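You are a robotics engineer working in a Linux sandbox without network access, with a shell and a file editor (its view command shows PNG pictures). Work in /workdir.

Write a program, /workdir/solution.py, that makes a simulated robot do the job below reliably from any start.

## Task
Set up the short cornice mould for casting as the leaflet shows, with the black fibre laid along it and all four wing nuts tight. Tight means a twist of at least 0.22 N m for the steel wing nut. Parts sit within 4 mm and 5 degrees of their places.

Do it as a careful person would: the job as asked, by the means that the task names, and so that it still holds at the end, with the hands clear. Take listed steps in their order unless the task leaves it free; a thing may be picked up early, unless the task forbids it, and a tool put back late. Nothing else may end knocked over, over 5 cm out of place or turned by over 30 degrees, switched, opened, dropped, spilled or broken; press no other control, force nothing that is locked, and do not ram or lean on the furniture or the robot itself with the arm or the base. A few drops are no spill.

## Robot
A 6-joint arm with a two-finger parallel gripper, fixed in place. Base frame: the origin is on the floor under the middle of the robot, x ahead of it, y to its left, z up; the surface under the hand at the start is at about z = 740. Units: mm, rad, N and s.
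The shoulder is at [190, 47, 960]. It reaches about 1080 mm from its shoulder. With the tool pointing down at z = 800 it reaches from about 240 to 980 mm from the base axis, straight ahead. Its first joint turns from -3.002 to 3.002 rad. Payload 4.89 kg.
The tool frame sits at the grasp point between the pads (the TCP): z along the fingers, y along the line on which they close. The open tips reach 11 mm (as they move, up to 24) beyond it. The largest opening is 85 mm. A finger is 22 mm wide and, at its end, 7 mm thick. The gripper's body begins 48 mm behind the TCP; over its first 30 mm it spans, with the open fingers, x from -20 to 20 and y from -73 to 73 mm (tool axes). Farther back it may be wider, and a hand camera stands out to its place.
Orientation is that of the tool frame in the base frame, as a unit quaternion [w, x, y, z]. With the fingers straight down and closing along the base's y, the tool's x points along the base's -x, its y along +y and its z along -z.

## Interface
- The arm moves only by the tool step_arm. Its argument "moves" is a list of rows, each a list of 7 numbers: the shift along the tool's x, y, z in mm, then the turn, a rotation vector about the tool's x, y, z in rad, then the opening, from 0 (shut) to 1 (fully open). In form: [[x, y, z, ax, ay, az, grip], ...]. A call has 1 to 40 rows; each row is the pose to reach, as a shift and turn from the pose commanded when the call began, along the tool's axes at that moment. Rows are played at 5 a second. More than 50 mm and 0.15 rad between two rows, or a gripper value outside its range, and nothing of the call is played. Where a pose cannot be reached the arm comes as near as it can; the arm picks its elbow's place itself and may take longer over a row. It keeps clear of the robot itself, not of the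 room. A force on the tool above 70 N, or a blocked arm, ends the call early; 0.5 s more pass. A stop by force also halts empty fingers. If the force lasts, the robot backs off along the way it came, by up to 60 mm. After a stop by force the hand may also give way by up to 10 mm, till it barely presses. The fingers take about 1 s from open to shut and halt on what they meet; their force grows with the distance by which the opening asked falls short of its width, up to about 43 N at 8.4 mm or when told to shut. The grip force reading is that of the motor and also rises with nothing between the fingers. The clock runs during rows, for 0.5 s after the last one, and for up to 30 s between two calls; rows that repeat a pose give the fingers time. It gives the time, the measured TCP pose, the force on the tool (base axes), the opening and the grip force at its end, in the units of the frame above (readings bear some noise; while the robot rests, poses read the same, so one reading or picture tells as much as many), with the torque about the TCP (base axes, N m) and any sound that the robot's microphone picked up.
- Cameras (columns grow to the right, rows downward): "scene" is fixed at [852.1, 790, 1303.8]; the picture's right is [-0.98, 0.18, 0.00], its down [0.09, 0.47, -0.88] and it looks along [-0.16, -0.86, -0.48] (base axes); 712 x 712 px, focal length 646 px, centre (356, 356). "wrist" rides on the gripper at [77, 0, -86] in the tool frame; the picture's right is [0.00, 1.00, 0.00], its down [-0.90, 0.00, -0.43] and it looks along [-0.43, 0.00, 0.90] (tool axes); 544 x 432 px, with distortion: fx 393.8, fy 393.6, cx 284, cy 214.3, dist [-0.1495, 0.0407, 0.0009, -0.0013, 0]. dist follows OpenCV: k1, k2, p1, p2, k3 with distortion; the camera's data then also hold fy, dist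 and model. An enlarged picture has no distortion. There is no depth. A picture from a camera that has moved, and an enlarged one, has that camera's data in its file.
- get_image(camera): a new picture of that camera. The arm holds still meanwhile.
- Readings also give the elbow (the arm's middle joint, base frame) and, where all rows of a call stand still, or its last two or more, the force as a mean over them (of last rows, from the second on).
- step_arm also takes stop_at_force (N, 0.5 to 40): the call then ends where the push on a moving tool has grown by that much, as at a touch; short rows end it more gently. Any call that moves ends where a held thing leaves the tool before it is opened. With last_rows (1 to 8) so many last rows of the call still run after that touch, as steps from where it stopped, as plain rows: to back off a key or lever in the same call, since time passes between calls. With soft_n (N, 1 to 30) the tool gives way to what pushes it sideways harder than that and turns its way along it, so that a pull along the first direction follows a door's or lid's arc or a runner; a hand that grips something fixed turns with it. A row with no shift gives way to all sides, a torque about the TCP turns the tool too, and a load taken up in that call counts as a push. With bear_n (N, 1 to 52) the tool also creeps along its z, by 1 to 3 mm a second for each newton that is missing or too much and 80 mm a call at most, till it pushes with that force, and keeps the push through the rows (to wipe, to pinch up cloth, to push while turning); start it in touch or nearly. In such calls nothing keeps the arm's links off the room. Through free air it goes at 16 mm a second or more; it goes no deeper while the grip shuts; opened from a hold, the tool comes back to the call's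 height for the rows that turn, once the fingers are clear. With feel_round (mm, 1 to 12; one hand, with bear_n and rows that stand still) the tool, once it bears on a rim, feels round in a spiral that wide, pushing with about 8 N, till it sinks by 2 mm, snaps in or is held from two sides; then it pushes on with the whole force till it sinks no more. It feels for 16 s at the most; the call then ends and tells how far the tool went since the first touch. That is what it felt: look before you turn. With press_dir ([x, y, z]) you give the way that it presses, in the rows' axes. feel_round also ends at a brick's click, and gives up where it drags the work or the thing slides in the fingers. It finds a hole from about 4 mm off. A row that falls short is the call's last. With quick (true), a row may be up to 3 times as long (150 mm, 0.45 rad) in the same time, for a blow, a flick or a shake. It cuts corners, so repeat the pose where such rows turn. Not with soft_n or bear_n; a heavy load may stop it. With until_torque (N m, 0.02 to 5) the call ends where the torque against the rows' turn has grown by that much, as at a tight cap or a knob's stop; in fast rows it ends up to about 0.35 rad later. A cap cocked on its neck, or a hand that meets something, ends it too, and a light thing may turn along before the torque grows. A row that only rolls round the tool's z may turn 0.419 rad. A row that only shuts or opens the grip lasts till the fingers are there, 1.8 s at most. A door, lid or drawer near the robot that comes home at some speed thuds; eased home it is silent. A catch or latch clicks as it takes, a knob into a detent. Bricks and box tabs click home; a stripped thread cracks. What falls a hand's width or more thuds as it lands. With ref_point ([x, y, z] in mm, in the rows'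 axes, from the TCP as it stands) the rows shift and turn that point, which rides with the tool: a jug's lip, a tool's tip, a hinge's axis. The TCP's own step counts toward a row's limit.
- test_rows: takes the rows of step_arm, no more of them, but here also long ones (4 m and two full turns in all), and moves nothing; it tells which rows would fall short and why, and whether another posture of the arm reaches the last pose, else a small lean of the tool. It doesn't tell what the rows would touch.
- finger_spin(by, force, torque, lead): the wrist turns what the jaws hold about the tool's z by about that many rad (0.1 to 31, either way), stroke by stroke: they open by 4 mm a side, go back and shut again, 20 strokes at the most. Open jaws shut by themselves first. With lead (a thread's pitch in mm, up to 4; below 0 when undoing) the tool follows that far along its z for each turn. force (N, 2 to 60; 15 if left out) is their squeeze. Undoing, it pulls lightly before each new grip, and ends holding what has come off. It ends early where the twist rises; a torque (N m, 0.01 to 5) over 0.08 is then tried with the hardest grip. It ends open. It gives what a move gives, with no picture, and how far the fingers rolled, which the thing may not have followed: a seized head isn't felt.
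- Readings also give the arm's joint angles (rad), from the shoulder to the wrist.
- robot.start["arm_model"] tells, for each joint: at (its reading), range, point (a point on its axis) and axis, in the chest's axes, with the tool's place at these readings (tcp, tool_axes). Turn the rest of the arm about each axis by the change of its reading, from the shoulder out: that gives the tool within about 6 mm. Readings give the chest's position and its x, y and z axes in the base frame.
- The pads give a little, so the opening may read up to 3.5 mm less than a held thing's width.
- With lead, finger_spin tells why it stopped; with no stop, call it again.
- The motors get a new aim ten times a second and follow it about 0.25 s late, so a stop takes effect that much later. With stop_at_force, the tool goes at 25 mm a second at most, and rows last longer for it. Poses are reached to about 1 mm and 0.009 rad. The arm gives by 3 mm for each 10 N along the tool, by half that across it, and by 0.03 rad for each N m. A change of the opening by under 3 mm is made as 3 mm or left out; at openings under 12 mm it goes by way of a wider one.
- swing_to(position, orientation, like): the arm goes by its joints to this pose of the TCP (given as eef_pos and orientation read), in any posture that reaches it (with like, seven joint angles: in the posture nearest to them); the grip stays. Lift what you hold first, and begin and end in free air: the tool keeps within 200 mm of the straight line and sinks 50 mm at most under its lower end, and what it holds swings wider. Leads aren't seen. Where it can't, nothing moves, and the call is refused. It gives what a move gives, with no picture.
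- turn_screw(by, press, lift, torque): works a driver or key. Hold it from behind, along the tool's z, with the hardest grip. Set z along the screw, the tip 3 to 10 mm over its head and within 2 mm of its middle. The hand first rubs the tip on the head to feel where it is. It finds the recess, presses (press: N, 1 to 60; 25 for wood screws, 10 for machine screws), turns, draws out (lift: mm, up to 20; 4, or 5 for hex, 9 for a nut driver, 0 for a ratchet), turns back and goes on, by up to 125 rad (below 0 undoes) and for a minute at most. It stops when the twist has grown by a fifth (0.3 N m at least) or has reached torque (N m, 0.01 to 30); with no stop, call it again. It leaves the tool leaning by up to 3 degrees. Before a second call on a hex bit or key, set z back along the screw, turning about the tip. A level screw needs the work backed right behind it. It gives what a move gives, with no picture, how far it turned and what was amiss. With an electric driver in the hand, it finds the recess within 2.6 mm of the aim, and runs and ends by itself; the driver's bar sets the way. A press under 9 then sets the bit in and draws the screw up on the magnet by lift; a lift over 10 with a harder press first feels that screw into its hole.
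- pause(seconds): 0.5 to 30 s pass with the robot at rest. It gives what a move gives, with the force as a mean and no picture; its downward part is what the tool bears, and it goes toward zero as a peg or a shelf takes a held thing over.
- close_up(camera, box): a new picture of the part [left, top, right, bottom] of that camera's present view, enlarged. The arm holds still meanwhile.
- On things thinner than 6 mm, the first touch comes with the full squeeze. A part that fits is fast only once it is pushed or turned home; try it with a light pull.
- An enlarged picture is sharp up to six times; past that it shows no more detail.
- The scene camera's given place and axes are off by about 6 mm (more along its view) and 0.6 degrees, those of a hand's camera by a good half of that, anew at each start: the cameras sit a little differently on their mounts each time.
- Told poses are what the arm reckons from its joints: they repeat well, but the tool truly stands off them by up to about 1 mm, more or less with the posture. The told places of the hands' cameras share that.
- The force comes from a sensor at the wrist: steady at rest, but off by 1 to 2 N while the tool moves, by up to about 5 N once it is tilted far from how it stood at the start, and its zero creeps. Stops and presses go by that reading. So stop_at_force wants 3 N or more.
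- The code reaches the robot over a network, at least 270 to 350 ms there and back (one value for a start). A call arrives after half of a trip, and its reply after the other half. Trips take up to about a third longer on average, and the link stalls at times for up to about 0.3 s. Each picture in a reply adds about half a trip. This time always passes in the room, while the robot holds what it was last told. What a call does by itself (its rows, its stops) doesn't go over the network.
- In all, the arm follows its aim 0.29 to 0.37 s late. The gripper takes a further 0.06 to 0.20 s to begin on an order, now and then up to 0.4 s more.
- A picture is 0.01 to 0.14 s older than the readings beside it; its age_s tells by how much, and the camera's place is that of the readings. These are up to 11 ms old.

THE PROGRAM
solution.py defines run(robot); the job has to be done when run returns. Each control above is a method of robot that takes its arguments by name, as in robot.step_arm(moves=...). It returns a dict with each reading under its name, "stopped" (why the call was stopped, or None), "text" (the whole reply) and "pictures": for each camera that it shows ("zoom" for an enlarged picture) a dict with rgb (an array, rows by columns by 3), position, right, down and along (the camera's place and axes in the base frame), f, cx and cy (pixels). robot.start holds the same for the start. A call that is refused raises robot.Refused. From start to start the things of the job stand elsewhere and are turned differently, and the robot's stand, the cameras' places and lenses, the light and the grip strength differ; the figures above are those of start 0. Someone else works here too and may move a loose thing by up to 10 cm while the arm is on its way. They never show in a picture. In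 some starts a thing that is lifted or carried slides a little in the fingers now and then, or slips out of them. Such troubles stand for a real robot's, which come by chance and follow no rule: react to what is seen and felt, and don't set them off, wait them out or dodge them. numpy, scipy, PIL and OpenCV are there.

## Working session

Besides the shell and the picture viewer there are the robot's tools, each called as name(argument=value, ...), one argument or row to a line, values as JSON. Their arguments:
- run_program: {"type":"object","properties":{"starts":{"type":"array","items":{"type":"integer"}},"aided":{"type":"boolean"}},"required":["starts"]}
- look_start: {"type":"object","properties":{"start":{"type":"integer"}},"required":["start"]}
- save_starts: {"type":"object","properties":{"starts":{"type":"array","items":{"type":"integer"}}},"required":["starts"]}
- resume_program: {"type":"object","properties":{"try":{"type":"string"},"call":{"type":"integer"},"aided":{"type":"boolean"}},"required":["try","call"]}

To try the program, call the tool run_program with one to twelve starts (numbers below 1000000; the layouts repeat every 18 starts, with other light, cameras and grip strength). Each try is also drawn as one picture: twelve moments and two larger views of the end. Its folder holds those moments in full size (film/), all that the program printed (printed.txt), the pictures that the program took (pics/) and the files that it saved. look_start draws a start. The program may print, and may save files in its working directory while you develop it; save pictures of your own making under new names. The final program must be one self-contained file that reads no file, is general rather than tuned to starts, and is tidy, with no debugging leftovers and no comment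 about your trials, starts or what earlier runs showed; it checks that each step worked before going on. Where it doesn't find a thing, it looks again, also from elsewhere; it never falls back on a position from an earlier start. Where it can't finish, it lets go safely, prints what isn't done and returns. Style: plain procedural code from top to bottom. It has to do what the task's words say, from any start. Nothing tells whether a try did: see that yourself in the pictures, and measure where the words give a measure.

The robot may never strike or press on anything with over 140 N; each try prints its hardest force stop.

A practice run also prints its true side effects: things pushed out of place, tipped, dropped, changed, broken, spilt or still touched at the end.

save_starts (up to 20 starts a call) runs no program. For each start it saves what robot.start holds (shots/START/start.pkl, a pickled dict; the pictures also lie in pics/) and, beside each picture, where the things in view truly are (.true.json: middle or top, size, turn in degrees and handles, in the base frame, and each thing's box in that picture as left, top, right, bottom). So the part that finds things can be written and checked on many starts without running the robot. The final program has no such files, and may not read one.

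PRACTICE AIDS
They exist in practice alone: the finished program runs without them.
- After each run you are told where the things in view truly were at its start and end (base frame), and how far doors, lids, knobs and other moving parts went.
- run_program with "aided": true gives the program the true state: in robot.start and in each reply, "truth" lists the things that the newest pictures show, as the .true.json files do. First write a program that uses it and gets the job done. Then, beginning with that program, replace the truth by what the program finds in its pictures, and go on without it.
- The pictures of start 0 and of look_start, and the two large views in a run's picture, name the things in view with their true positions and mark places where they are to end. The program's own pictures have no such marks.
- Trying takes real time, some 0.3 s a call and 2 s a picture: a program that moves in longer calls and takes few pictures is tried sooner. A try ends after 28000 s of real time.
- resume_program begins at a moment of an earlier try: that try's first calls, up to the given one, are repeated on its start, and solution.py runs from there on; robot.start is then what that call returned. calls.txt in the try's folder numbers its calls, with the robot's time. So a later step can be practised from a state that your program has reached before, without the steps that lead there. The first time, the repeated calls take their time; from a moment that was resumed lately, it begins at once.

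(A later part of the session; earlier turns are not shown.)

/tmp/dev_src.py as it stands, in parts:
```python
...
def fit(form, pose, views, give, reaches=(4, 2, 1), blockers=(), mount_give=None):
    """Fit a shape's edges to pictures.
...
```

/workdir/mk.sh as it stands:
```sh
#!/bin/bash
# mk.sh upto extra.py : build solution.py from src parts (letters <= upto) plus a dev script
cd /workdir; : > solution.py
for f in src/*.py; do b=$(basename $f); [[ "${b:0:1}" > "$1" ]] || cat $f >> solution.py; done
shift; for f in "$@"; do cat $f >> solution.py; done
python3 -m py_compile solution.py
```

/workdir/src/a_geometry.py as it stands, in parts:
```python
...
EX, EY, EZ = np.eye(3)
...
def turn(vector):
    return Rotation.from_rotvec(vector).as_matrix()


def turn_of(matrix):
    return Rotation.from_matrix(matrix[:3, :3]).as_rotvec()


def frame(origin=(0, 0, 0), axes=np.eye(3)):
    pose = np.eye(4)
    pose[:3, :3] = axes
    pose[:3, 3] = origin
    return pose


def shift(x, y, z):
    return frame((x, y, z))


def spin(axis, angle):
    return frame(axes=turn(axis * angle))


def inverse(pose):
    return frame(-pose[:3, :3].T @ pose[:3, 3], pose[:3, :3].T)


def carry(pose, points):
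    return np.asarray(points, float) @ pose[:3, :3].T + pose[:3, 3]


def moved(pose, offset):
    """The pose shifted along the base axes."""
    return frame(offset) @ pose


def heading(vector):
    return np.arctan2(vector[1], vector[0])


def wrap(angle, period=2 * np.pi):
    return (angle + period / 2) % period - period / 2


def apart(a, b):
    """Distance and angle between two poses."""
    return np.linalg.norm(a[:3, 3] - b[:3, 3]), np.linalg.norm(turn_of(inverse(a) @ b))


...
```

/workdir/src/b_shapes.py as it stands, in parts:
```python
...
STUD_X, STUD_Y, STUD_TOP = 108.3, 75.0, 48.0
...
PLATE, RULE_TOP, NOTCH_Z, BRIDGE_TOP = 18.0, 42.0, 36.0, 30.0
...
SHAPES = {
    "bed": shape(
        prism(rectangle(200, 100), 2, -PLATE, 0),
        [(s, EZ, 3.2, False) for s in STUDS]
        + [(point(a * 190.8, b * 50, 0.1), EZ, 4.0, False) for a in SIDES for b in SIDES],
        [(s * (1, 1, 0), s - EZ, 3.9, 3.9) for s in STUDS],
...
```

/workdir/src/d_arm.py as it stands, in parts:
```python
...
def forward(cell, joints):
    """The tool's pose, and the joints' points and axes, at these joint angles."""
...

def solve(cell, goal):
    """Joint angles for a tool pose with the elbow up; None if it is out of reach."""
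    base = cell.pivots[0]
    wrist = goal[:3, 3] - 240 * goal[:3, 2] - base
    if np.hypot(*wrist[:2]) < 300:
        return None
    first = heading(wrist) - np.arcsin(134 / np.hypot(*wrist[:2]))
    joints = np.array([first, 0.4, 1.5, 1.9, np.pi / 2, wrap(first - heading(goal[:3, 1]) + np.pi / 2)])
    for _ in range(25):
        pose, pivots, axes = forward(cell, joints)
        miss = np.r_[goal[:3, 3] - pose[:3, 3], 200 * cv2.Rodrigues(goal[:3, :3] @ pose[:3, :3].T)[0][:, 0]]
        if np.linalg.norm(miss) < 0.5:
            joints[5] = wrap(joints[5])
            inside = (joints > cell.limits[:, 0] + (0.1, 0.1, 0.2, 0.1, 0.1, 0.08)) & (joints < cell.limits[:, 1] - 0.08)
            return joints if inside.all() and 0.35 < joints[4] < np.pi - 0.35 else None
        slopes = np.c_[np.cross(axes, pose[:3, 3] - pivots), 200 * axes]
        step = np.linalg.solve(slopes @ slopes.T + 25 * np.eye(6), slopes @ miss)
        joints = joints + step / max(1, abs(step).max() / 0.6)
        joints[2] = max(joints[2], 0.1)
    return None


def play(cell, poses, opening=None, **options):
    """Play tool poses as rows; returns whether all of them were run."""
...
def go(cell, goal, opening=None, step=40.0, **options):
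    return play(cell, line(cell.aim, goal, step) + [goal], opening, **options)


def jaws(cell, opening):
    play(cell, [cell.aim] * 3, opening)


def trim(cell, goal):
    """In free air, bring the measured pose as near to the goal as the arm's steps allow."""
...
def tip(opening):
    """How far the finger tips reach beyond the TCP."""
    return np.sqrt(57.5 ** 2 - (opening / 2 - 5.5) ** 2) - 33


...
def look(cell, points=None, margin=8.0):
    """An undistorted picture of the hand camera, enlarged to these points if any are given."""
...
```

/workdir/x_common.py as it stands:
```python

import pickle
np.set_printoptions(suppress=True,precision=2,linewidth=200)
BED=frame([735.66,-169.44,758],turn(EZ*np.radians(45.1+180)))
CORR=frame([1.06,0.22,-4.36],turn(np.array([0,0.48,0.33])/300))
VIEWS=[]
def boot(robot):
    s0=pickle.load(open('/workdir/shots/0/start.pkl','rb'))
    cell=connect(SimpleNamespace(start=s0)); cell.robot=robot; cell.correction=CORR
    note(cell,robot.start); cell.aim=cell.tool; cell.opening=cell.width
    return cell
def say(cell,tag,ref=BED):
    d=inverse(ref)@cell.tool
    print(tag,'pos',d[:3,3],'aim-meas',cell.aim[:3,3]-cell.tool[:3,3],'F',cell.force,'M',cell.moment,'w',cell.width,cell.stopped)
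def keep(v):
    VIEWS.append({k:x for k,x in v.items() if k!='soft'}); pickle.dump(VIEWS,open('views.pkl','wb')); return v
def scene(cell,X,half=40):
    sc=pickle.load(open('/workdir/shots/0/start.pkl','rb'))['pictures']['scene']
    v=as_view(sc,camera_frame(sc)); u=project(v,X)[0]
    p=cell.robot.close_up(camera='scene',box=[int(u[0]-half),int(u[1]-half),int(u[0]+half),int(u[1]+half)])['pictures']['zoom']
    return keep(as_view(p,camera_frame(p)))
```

resume_program(
  try="008_start0",
  call=16,
)

```text
start 0: the program crashed; ended at 66 s after 22 calls; force stops 0; side effects: none; picture: runs/009_start0/film.png
truly, at the start (base frame, mm): green side rule middle [578.0, -10.0, 767.0], turned 46.0 degrees; red end stop middle [740.0, 8.0, 764.0], turned -44.0 degrees; pine lath middle [534.0, -322.0, 750.0], turned -48.0 degrees; blue bridge middle [937.0, -19.0, 755.0], turned -145.0 degrees; green side rule middle [612.0, -62.0, 767.0], turned -136.0 degrees; red end stop middle [773.0, 132.0, 764.0], turned 50.0 degrees; pine lath middle [474.0, -331.0, 750.0], turned -42.0 degrees; blue bridge middle [987.0, 34.0, 755.0], turned -132.0 degrees; fibre wad middle [862.0, 157.0, 749.0], turned 118.0 degrees; fibre wad middle [972.0, 219.0, 749.0], turned 163.0 degrees; fibre wad middle [1112.0, -5.0, 749.0], turned 122.0 degrees; brass pin middle [549.0, -464.0, 763.0], turned 54.0 degrees; brass pin middle [681.0, -515.0, 763.0], turned -123.0 degrees; brass pin middle [422.0, -153.0, 763.0], turned -71.0 degrees; brass pin middle [746.0, -354.0, 763.0], turned 59.0 degrees; steel wing nut middle [359.0, -333.0, 748.0], turned 60.0 degrees
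truly, at the end (base frame, mm): green side rule middle [680.0, -120.0, 833.0], turned 45.0 degrees; red end stop middle [740.0, 8.0, 764.0], turned -44.0 degrees; pine lath middle [534.0, -322.0, 750.0], turned -48.0 degrees; blue bridge middle [937.0, -19.0, 755.0], turned -145.0 degrees; green side rule middle [788.0, -222.0, 785.0], turned -135.0 degrees; red end stop middle [773.0, 132.0, 764.0], turned 50.0 degrees; pine lath middle [474.0, -331.0, 750.0], turned -42.0 degrees; blue bridge middle [987.0, 34.0, 755.0], turned -132.0 degrees; fibre wad middle [862.0, 157.0, 749.0], turned 118.0 degrees; fibre wad middle [972.0, 219.0, 749.0], turned 163.0 degrees; fibre wad middle [1112.0, -5.0, 749.0], turned 122.0 degrees; brass pin middle [549.0, -464.0, 763.0], turned 54.0 degrees; brass pin middle [681.0, -515.0, 763.0], turned -123.0 degrees; brass pin middle [422.0, -153.0, 763.0], turned -71.0 degrees; brass pin middle [746.0, -354.0, 763.0], turned 59.0 degrees; steel wing nut middle [359.0, -333.0, 748.0], turned 60.0 degrees
[578.55 -10.03 739.98] 0.96875
down pos [ 0.52  0.15 37.72] aim-meas [ 0.25  0.47 -0.02] F [ 0.2 -0.2  0.5] M [0.03 0.05 0.  ] w 45.1 None
shut pos [ 0.44  0.08 37.82] aim-meas [ 0.25  0.37 -0.12] F [-0.21  0.05  0.3 ] M [ 0.02 -0.01  0.01] w 30.1 None
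in hand [-0.42 -0.04  0.28] [-7.98 -7.52 -0.24] 0.9629629629629629
in hand [-3.93 -0.03 -8.45] [-2.51 20.58  2.21] 0.7931034482758621
up pos [  0.79  -0.42 127.72] aim-meas [ 0.85  0.27 -0.02] F [ 0.1  0.  -2.9] M [ 0.    0.02 -0.01] w 30.1 None
in hand [-0.57  0.03 -1.32] [-1.09  0.24 -0.25] 0.7777777777777778
in hand [ 0.13  0.   -0.59] [ 2.29 -4.84  1.42] 0.7090909090909091
in hand [-0.08  0.19 -0.11] [ 4.18 -3.43 -0.72] 0.7678571428571429
holes [[ 108.66    0.65   51.91]
 [-107.94   -0.15   51.37]]
in pos [  4.76 -75.24  97.  ] aim-meas [0. 0. 0.] F [-0.2 -0.2 -1.2] M [ 0.06 -0.07  0.  ] w 30.1 stopped in row 5: the force on the tool changed by as much as was asked; the commanded pose now lies on the row's line, as far along as the tool got
holes [[ 108.5     0.54   49.12]
 [-108.1    -0.1    48.98]]
open pos [  4.76 -75.24  97.  ] aim-meas [0. 0. 0.] F [-0.23 -0.22  0.18] M [ 0.03 -0.02  0.  ] w 42.3 None
1.0
[-1.14  0.37  2.3   2.68  1.57  2.52]
Traceback (most recent call last):
  File "solution.py", line 533, in run
    go(cell,moved(nut@G,[0,0,150]),52); go(cell,moved(nut@G,[0,0,40])); trim(cell,moved(nut@G,[0,0,40]))
                                                                        ~~~~^^^^^^^^^^^^^^^^^^^^^^^^^^^^
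  File "solution.py", line 415, in trim
    play(cell, [frame(cell.aim[:3, 3] + offset, turn(twist) @ cell.aim[:3, :3])] * 3)
    ~~~~^^^^^^^^^^^^^^^^^^^^^^^^^^^^^^^^^^^^^^^^^^^^^^^^^^^^^^^^^^^^^^^^^^^^^^^^^^^^^
  File "solution.py", line 385, in play
    note(cell, cell.robot.step_arm(moves=rows, **options))
               ~~~~~~~~~~~~~~~~~~~^^^^^^^^^^^^^^^^^^^^^^^
Refused: row 1 steps farther than a row can; nothing moved
```

```bash
cd /workdir && cat runs/009_start0/calls.txt | tr '\n' ';'; python3 - <<'E'
import re
s=open('src/d_arm.py').read()
s=s.replace('''def jaws(cell''','''def sweep(cell, start, goal):
    """Poses from start to goal that keep the wrist inside its range; None if there are none."""
    first, last = solve(cell, start, 0), solve(cell, goal)
    if first is None or last is None:
        return None
    if abs(first[5] - cell.joints[5]) > 5 and apart(start, cell.aim)[1] < 0.5:
        first[5] = cell.joints[5]
    base = cell.pivots[0] * (1, 1, 0)
    ends = np.array([[heading(p), np.hypot(*p[:2]), p[2]] for p in (start[:3, 3] - base, goal[:3, 3] - base)])
    length = np.hypot(abs(ends[1, 0] - ends[0, 0]) * ends[:, 1].max(), np.linalg.norm(ends[1, 1:] - ends[0, 1:]))
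    turned = abs(last - first) @ (1, 0, 0, 0, 1, 1) + abs((last - first) @ (0, 1, 1, -1, 0, 0))
    count = int(np.ceil(max(length / 42, turned / 0.135, 1)))
    poses = []
    for share in np.arange(1, count) / count:
        bearing, radius, z = ends[0] + share * (ends[1] - ends[0])
        poses.append(frame(base + (radius * np.cos(bearing), radius * np.sin(bearing), z),
                           forward(cell, first + share * (last - first))[0][:3, :3]))
    return poses + [goal]


def jaws(cell''')
s=s.replace('def solve(cell, goal):','def solve(cell, goal, spare=1.0):')
s=s.replace('''            inside = (joints > cell.limits[:, 0] + (0.1, 0.1, 0.2, 0.1, 0.1, 0.08)) & (joints < cell.limits[:, 1] - 0.08)
            return joints if inside.all() and 0.35 < joints[4] < np.pi - 0.35 else None''','''            room = np.r_[joints - cell.limits[:, 0] - (0, 0, 0.15, 0, 0, 0), cell.limits[:, 1] - joints,
                         np.sin(joints[4]) - 0.3]
            return joints if room.min() > 0.06 * spare or not spare else None''')
open('src/d_arm.py','w').write(s)
E
cat >> x_common.py <<'E'
def travel(cell,goal,opening=None): play(cell,sweep(cell,cell.aim,goal)+[goal],opening)
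E
cat > x3.py <<'E'
def run(robot):
    cell=boot(robot); cell.opening=0
    say(cell,'start')
    a=cell.aim
    pts=[moved(a,[r*np.cos(t),r*np.sin(t),0]) for t,r in zip(np.arange(24)*0.8,np.linspace(0.6,2.0,24))]+[a]*4
    r=play(cell,pts,bear_n=5); say(cell,'search'); print(robot.pause(seconds=0.5)['text'])
    go(cell,moved(cell.aim,[0,0,-50]),step=2,stop_at_force=10); say(cell,'in')
    keep(look(cell))
    jaws(cell,42); say(cell,'open')
    go(cell,moved(cell.aim,[0,0,150])); keep(look(cell))
    # nut
    nut=frame([350.6,-328.3,747.6],turn(EZ*np.radians(60.4)))@spin(EX,np.pi/2)
    G=frame([0,-7.5+1+tip(41),13.5],np.array([EZ,-EX,-EY]).T)
    travel(cell,moved(nut@G,[0,0,150]),52); go(cell,moved(nut@G,[0,0,40])); trim(cell,moved(nut@G,[0,0,40]))
    v=keep(look(cell,nut[:3,3],25)); nut,sh,_=fit(SHAPES['nut'],nut,[v],[2,.3,2,0,.05,0],(2,1,.5)); print(nut[:3,3],sh)
    go(cell,nut@G,stop_at_force=6); say(cell,'down',nut)
    jaws(cell,0); say(cell,'shut',nut)
    def nuthand(G):
        p=cell.tool@inverse(G); v=keep(look(cell,carry(p,[0,0,9]),25))
        p,sh,_=fit(SHAPES['nut'],p,[v],[1,3,3,.2,.1,.1],(3,2,1,.5)); G2=inverse(p)@cell.tool
        print('in hand',(G@inverse(G2))[:3,3],turn_of(G@inverse(G2))*1000,sh); return G2
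    G=nuthand(G)
    go(cell,moved(cell.aim,[0,0,150]),step=20); G=nuthand(G)
    best=None
    for s in (0,np.pi):
      for l in (20,-20):
        stand=BED@shift(0,-STUD_Y,RULE_TOP+3)@spin(EZ,s)@spin(EX,np.radians(l))
        T=stand@G
        if (inverse(BED)@T)[1,2]>0 and T[2,2]<0: best=T
    print(solve(cell,best),(inverse(BED)@best))
    travel(cell,moved(best,[0,0,100])); G=nuthand(G)
    go(cell,moved(best,[0,0,10])); go(cell,moved(best,[0,0,-5]),step=2,stop_at_force=3); say(cell,'set'); G=nuthand(G)
    scene(cell,best[:3,3],150)
    jaws(cell,55); keep(look(cell,best[:3,3],50))
    go(cell,cell.aim@shift(0,0,-40)); go(cell,moved(cell.aim,[0,0,60])); scene(cell,best[:3,3],30)
E
./mk.sh d x_common.py x3.py
```

```text
1 3.6 s step_arm;2 6.2 s step_arm;3 6.5 s close_up;4 8.3 s step_arm;5 11.2 s step_arm;6 13.4 s step_arm;7 15.5 s step_arm;8 17.9 s step_arm;9 18.2 s close_up;10 18.7 s close_up;11 20.3 s step_arm;12 26.9 s step_arm;13 28.7 s pause;14 29.0 s close_up;15 31.1 s step_arm;16 33.1 s step_arm;17 35.9 s step_arm;18 36.2 s close_up;19 38.8 s step_arm;20 41.7 s step_arm;21 43.9 s step_arm;22 44.2 s close_up;23 46.0 s step_arm;24 46.3 s close_up;25 48.5 s step_arm;26 48.8 s close_up;27 50.5 s step_arm;28 50.8 s close_up;29 52.6 s step_arm;30 52.9 s close_up;31 54.5 s step_arm;32 56.3 s step_arm;33 58.2 s step_arm;34 60.2 s step_arm;35 60.5 s close_up;36 64.1 s step_arm;37 65.8 s step_arm;
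```

resume_program(
  try="009_start0",
  call=33,
)

```text
start 0: the program ran to its end; ended at 120 s after 29 calls; force stops 1, the hardest at 88 N; side effects: none; picture: runs/010_start0/film.png
truly, at the start (base frame, mm): green side rule middle [578.0, -10.0, 767.0], turned 46.0 degrees; red end stop middle [740.0, 8.0, 764.0], turned -44.0 degrees; pine lath middle [534.0, -322.0, 750.0], turned -48.0 degrees; blue bridge middle [937.0, -19.0, 755.0], turned -145.0 degrees; green side rule middle [612.0, -62.0, 767.0], turned -136.0 degrees; red end stop middle [773.0, 132.0, 764.0], turned 50.0 degrees; pine lath middle [474.0, -331.0, 750.0], turned -42.0 degrees; blue bridge middle [987.0, 34.0, 755.0], turned -132.0 degrees; fibre wad middle [862.0, 157.0, 749.0], turned 118.0 degrees; fibre wad middle [972.0, 219.0, 749.0], turned 163.0 degrees; fibre wad middle [1112.0, -5.0, 749.0], turned 122.0 degrees; brass pin middle [549.0, -464.0, 763.0], turned 54.0 degrees; brass pin middle [681.0, -515.0, 763.0], turned -123.0 degrees; brass pin middle [422.0, -153.0, 763.0], turned -71.0 degrees; brass pin middle [746.0, -354.0, 763.0], turned 59.0 degrees; steel wing nut middle [359.0, -333.0, 748.0], turned 60.0 degrees
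truly, at the end (base frame, mm): green side rule middle [712.0, -149.0, 802.0], turned 50.0 degrees; red end stop middle [740.0, 8.0, 764.0], turned -44.0 degrees; pine lath middle [534.0, -322.0, 750.0], turned -48.0 degrees; blue bridge middle [937.0, -19.0, 755.0], turned -145.0 degrees; green side rule middle [788.0, -222.0, 785.0], turned -135.0 degrees; red end stop middle [773.0, 132.0, 764.0], turned 50.0 degrees; pine lath middle [474.0, -331.0, 750.0], turned -42.0 degrees; blue bridge middle [987.0, 34.0, 755.0], turned -132.0 degrees; fibre wad middle [862.0, 157.0, 749.0], turned 118.0 degrees; fibre wad middle [972.0, 219.0, 749.0], turned 163.0 degrees; fibre wad middle [1112.0, -5.0, 749.0], turned 122.0 degrees; brass pin middle [681.0, -515.0, 763.0], turned -123.0 degrees; brass pin middle [422.0, -153.0, 763.0], turned -71.0 degrees; brass pin middle [746.0, -354.0, 763.0], turned 59.0 degrees; steel wing nut middle [783.0, -197.0, 791.0], turned 46.0 degrees; leaflet middle [942.0, -378.0, 873.0], turned -127.0 degrees
start pos [  5.4  -74.89  96.3 ] aim-meas [0. 0. 0.] F [-0.03 -0.01  0.1 ] M [-0.01  0.02  0.  ] w 42.3 None
search pos [  5.33 -74.26  96.3 ] aim-meas [0. 0. 0.] F [ 0.89 -1.63  4.87] M [-0.05 -0.06 -0.01] w 30.1 None
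time_s: 67.0
eef_pos: [679.3, -120.8, 854.3]
orientation: [0.001, -0.384, 0.923, -0.007]
force: [0.7, -2.1, 6.1]
mean force: [0.67, -2.01, 6.1]
moment: [-0.06, -0.03, -0.02]
grip_width: 30.1
gripper_force: 43.3
joint angles: [-0.403, 0.497, 0.0, 1.726, 2.234, 1.58, -1.19]
elbow: [249.1, -73.1, 1332.9]
chest position: [-0.1, -0.1, 959.9]
chest axes: [[1.0, 0.0, 0.0001], [0.0, 1.0, 0.0], [-0.0001, 0.0, 1.0]]
in pos [  5.33 -74.26  96.3 ] aim-meas [0. 0. 0.] F [0.2 0.  1. ] M [0.   0.02 0.  ] w 30.1 stopped in row 4: the force on the tool changed by as much as was asked; the commanded pose now lies on the row's line, as far along as the tool got
open pos [  5.12 -75.46  96.4 ] aim-meas [ 0.7 -1.  -0.1] F [ 0.1  -0.02 -0.12] M [0.01 0.01 0.  ] w 42.3 None
[ 350.7  -328.3   747.84] 0.9661016949152542
down pos [-0.1  16.86 12.45] aim-meas [ 0.96 -0.42 -0.85] F [0.2 0.  0.1] M [0.   0.03 0.  ] w 52.5 None
shut pos [-0.19 17.16 12.5 ] aim-meas [ 0.96 -0.32 -1.15] F [ 0.18 -0.2   0.6 ] M [0.04 0.04 0.01] w 40.9 None
in hand [0.39 0.49 1.46] [-16.54  -6.01  -1.89] 0.9923076923076923
in hand [0.02 0.05 0.04] [-5.35 -2.36  5.59] 0.9576923076923077
[-0.19  0.95  2.06  4.14  2.13 -2.91] [[ -0.01   1.     0.     0.25]
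 [  0.36  -0.     0.93 -85.06]
 [  0.93   0.01  -0.36  61.8 ]
 [  0.     0.     0.     1.  ]]
in hand [ 0.   -0.16 -0.06] [-4.42  0.34 -4.37] 0.9923076923076923
set pos [  0.93 -83.86 106.8 ] aim-meas [0. 0. 0.] F [-0.4 -1.3  2.3] M [0.   0.19 0.26] w 40.9 stopped in row 3: the force on the tool changed by as much as was asked; the commanded pose now lies on the row's line, as far along as the tool got
in hand [-0.05 -2.26  1.61] [-188.58    4.32    2.51] 0.9846153846153847
```

```bash
cd /workdir && cat > x4.py <<'E'
def run(robot):
    cell=boot(robot); cell.opening=0
    say(cell,'start')
    a=cell.aim
    def rep(tag):
        d=inverse(BED)@cell.tool
        print(tag,d[:3,3],'yaw',round(1000*wrap(heading(d[:3,0]),np.pi),1),'tilt',1000*d[:2,2],'F',BED[:3,:3].T@cell.force,'M',BED[:3,:3].T@cell.moment,cell.stopped is not None)
    for k in range(3):
        play(cell,[moved(a,[0,0,-1-k])]*3); rep('press')
    a=cell.aim
    for dx,dy in ((1,0),(1,1),(0,1),(-1,1),(-1,0),(-1,-1),(0,-1),(1,-1),(2,0),(0,2),(-2,0),(0,-2),(0,0)):
        play(cell,[moved(a,[dx,dy,0])]*3); rep((dx,dy))
        if cell.force[2]<0: break
    keep(look(cell))
    scene(cell,carry(BED,[-STUD_X,-STUD_Y,48]),20);scene(cell,carry(BED,[STUD_X,-STUD_Y,48]),20)
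    go(cell,moved(cell.aim,[0,0,-50]),step=2,stop_at_force=10); rep('in')
E
./mk.sh d x_common.py x4.py
```

```text
(no output)
```

resume_program(
  try="009_start0",
  call=32,
)

```text
start 0: the program ran to its end; ended at 86 s after 20 calls; force stops 0; side effects: cast rule0 is still touched; picture: runs/011_start0/film.png
truly, at the start (base frame, mm): green side rule middle [578.0, -10.0, 767.0], turned 46.0 degrees; red end stop middle [740.0, 8.0, 764.0], turned -44.0 degrees; pine lath middle [534.0, -322.0, 750.0], turned -48.0 degrees; blue bridge middle [937.0, -19.0, 755.0], turned -145.0 degrees; green side rule middle [612.0, -62.0, 767.0], turned -136.0 degrees; red end stop middle [773.0, 132.0, 764.0], turned 50.0 degrees; pine lath middle [474.0, -331.0, 750.0], turned -42.0 degrees; blue bridge middle [987.0, 34.0, 755.0], turned -132.0 degrees; fibre wad middle [862.0, 157.0, 749.0], turned 118.0 degrees; fibre wad middle [972.0, 219.0, 749.0], turned 163.0 degrees; fibre wad middle [1112.0, -5.0, 749.0], turned 122.0 degrees; brass pin middle [549.0, -464.0, 763.0], turned 54.0 degrees; brass pin middle [681.0, -515.0, 763.0], turned -123.0 degrees; brass pin middle [422.0, -153.0, 763.0], turned -71.0 degrees; brass pin middle [746.0, -354.0, 763.0], turned 59.0 degrees; steel wing nut middle [359.0, -333.0, 748.0], turned 60.0 degrees
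truly, at the end (base frame, mm): green side rule middle [679.0, -121.0, 833.0], turned 45.0 degrees; red end stop middle [740.0, 8.0, 764.0], turned -44.0 degrees; pine lath middle [534.0, -322.0, 750.0], turned -48.0 degrees; blue bridge middle [937.0, -19.0, 755.0], turned -145.0 degrees; green side rule middle [788.0, -222.0, 785.0], turned -135.0 degrees; red end stop middle [773.0, 132.0, 764.0], turned 50.0 degrees; pine lath middle [474.0, -331.0, 750.0], turned -42.0 degrees; blue bridge middle [987.0, 34.0, 755.0], turned -132.0 degrees; fibre wad middle [862.0, 157.0, 749.0], turned 118.0 degrees; fibre wad middle [972.0, 219.0, 749.0], turned 163.0 degrees; fibre wad middle [1112.0, -5.0, 749.0], turned 122.0 degrees; brass pin middle [549.0, -464.0, 763.0], turned 54.0 degrees; brass pin middle [681.0, -515.0, 763.0], turned -123.0 degrees; brass pin middle [422.0, -153.0, 763.0], turned -71.0 degrees; brass pin middle [746.0, -354.0, 763.0], turned 59.0 degrees; steel wing nut middle [359.0, -333.0, 748.0], turned 60.0 degrees
start pos [  4.76 -75.39  85.8 ] aim-meas [0. 0. 0.] F [ 0.1 -0.2 -2.6] M [0.03 0.02 0.  ] w 30.1 stopped in row 11: the force on the tool changed by as much as was asked; the commanded pose now lies on the row's line, as far along as the tool got
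press [  4.69 -75.46  85.8 ] yaw -1.3 tilt [1.23 8.15] F [ 0.18 -0.4  -0.49] M [-0.05 -0.2  -0.03] False
press [  4.69 -75.46  85.8 ] yaw -1.3 tilt [1.23 8.15] F [ 0.35 -0.57  2.41] M [-0.04  0.03 -0.02] False
press [  4.69 -75.46  85.8 ] yaw -1.3 tilt [1.23 8.15] F [ 0.47 -0.88  4.8 ] M [-0.07  0.06 -0.01] False
(1, 0) [  4.41 -75.03  85.7 ] yaw 0.6 tilt [2.3  5.54] F [ 1.58 -2.29  5.12] M [-0.09 -0.01 -0.03] False
(1, 1) [  4.41 -75.17  85.8 ] yaw 1.4 tilt [ 1.98 10.01] F [ 2.54 -0.03  4.73] M [0.01 0.02 0.02] False
(0, 1) [  4.41 -75.6   85.8 ] yaw 1.3 tilt [ 2.75 11.85] F [0.63 2.   4.3 ] M [ 0.04 -0.04 -0.02] False
(-1, 1) [  4.48 -75.67  85.7 ] yaw 1.3 tilt [ 2.75 11.85] F [-1.57  1.73  4.3 ] M [ 0.04 -0.02  0.  ] False
(-1, 0) [  4.97 -75.74  85.7 ] yaw 1.4 tilt [1.22 8.16] F [-2.47  0.12  4.48] M [-0.04 -0.06  0.  ] False
(-1, -1) [  4.97 -75.74  85.7 ] yaw 1.4 tilt [1.22 8.16] F [-2.47 -0.05  4.46] M [-0.01 -0.06  0.  ] False
(0, -1) [  5.11 -75.6   85.7 ] yaw 0.6 tilt [3.06 7.38] F [-1.94 -1.95  4.78] M [-0.08 -0.07 -0.01] False
(1, -1) [  5.19 -74.4   85.8 ] yaw 0.6 tilt [1.53 3.69] F [ 1.25 -2.13  5.  ] M [-0.14 -0.01  0.04] False
(2, 0) [  4.27 -74.18  85.6 ] yaw 1.4 tilt [2.3  5.54] F [ 2.54 -1.26  4.84] M [-0.06  0.1   0.05] False
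(0, 2) [  4.05 -75.95  85.9 ] yaw -1.3 tilt [ 4.61 11.08] F [0.46 2.33 4.31] M [ 0.05 -0.04  0.01] False
(-2, 0) [  5.18 -76.66  85.7 ] yaw 0.6 tilt [1.22 8.15] F [-2.65  0.32  4.91] M [-0.06 -0.01  0.01] False
(0, -2) [  6.11 -74.33  85.6 ] yaw -1.3 tilt [3.38 2.92] F [-0.67 -2.53  5.08] M [-0.09 -0.05  0.  ] False
(0, 0) [  6.11 -74.47  85.6 ] yaw -1.3 tilt [3.07 7.38] F [ 2.39 -0.33  4.97] M [0.01 0.04 0.05] False
in [  6.04 -74.54  85.6 ] yaw -1.3 tilt [4.15 4.77] F [-0.   -0.14 -1.9 ] M [ 0.06 -0.   -0.01] True
```

```bash
cd /workdir && ls -la && wc -l src/*.py *.py
```

```text
total 109764
drwxr-xr-x  9 agent agent      4096 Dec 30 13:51 .
drwxr-xr-x 22 root  root       4096 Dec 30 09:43 ..
drwxr-xr-x  2 agent agent      4096 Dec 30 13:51 __pycache__
-rw-r--r--  1 agent agent      2753 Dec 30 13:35 ba.py
-rw-r--r--  1 agent agent      2320 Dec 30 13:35 ba0.pkl
-rw-r--r--  1 agent agent 112267925 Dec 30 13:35 d0.pkl
-rw-r--r--  1 agent agent      1053 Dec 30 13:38 dev.py
-rw-r--r--  1 agent agent      3053 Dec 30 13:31 lib.py
-rw-r--r--  1 agent agent      1279 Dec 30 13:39 m1.pkl
-rw-r--r--  1 agent agent      2263 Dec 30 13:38 m1.py
-rw-r--r--  1 agent agent      1651 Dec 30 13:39 m2.py
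-rwxr-xr-x  1 agent agent       316 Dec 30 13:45 mk.sh
drwxr-xr-x  2 agent agent      4096 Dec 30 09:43 pics
-rw-r--r--  1 agent agent      1592 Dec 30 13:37 rect.py
drwxr-xr-x 11 agent agent      4096 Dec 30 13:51 runs
-rw-r--r--  1 agent agent       684 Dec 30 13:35 sheet.py
drwxr-xr-x 24 agent agent      4096 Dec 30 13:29 shots
-rw-r--r--  1 agent agent     24369 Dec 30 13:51 solution.py
drwxr-xr-x  2 agent agent      4096 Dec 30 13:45 src
drwxr-xr-x  3 agent agent      4096 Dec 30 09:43 start0
drwxr-xr-x  2 agent agent      4096 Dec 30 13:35 v
-rw-r--r--  1 agent agent      1542 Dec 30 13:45 x1.py
-rw-r--r--  1 agent agent      2929 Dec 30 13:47 x2.py
-rw-r--r--  1 agent agent      1929 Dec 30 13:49 x3.py
-rw-r--r--  1 agent agent       802 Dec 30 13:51 x4.py
-rw-r--r--  1 agent agent      1192 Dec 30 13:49 x_common.py
   68 src/a_geometry.py
   92 src/b_shapes.py
  149 src/c_fit.py
  194 src/d_arm.py
   54 ba.py
   19 dev.py
   56 lib.py
   34 m1.py
   25 m2.py
   31 rect.py
   12 sheet.py
  541 solution.py
   25 x1.py
   49 x2.py
   35 x3.py
   16 x4.py
   22 x_common.py
 1422 total
```

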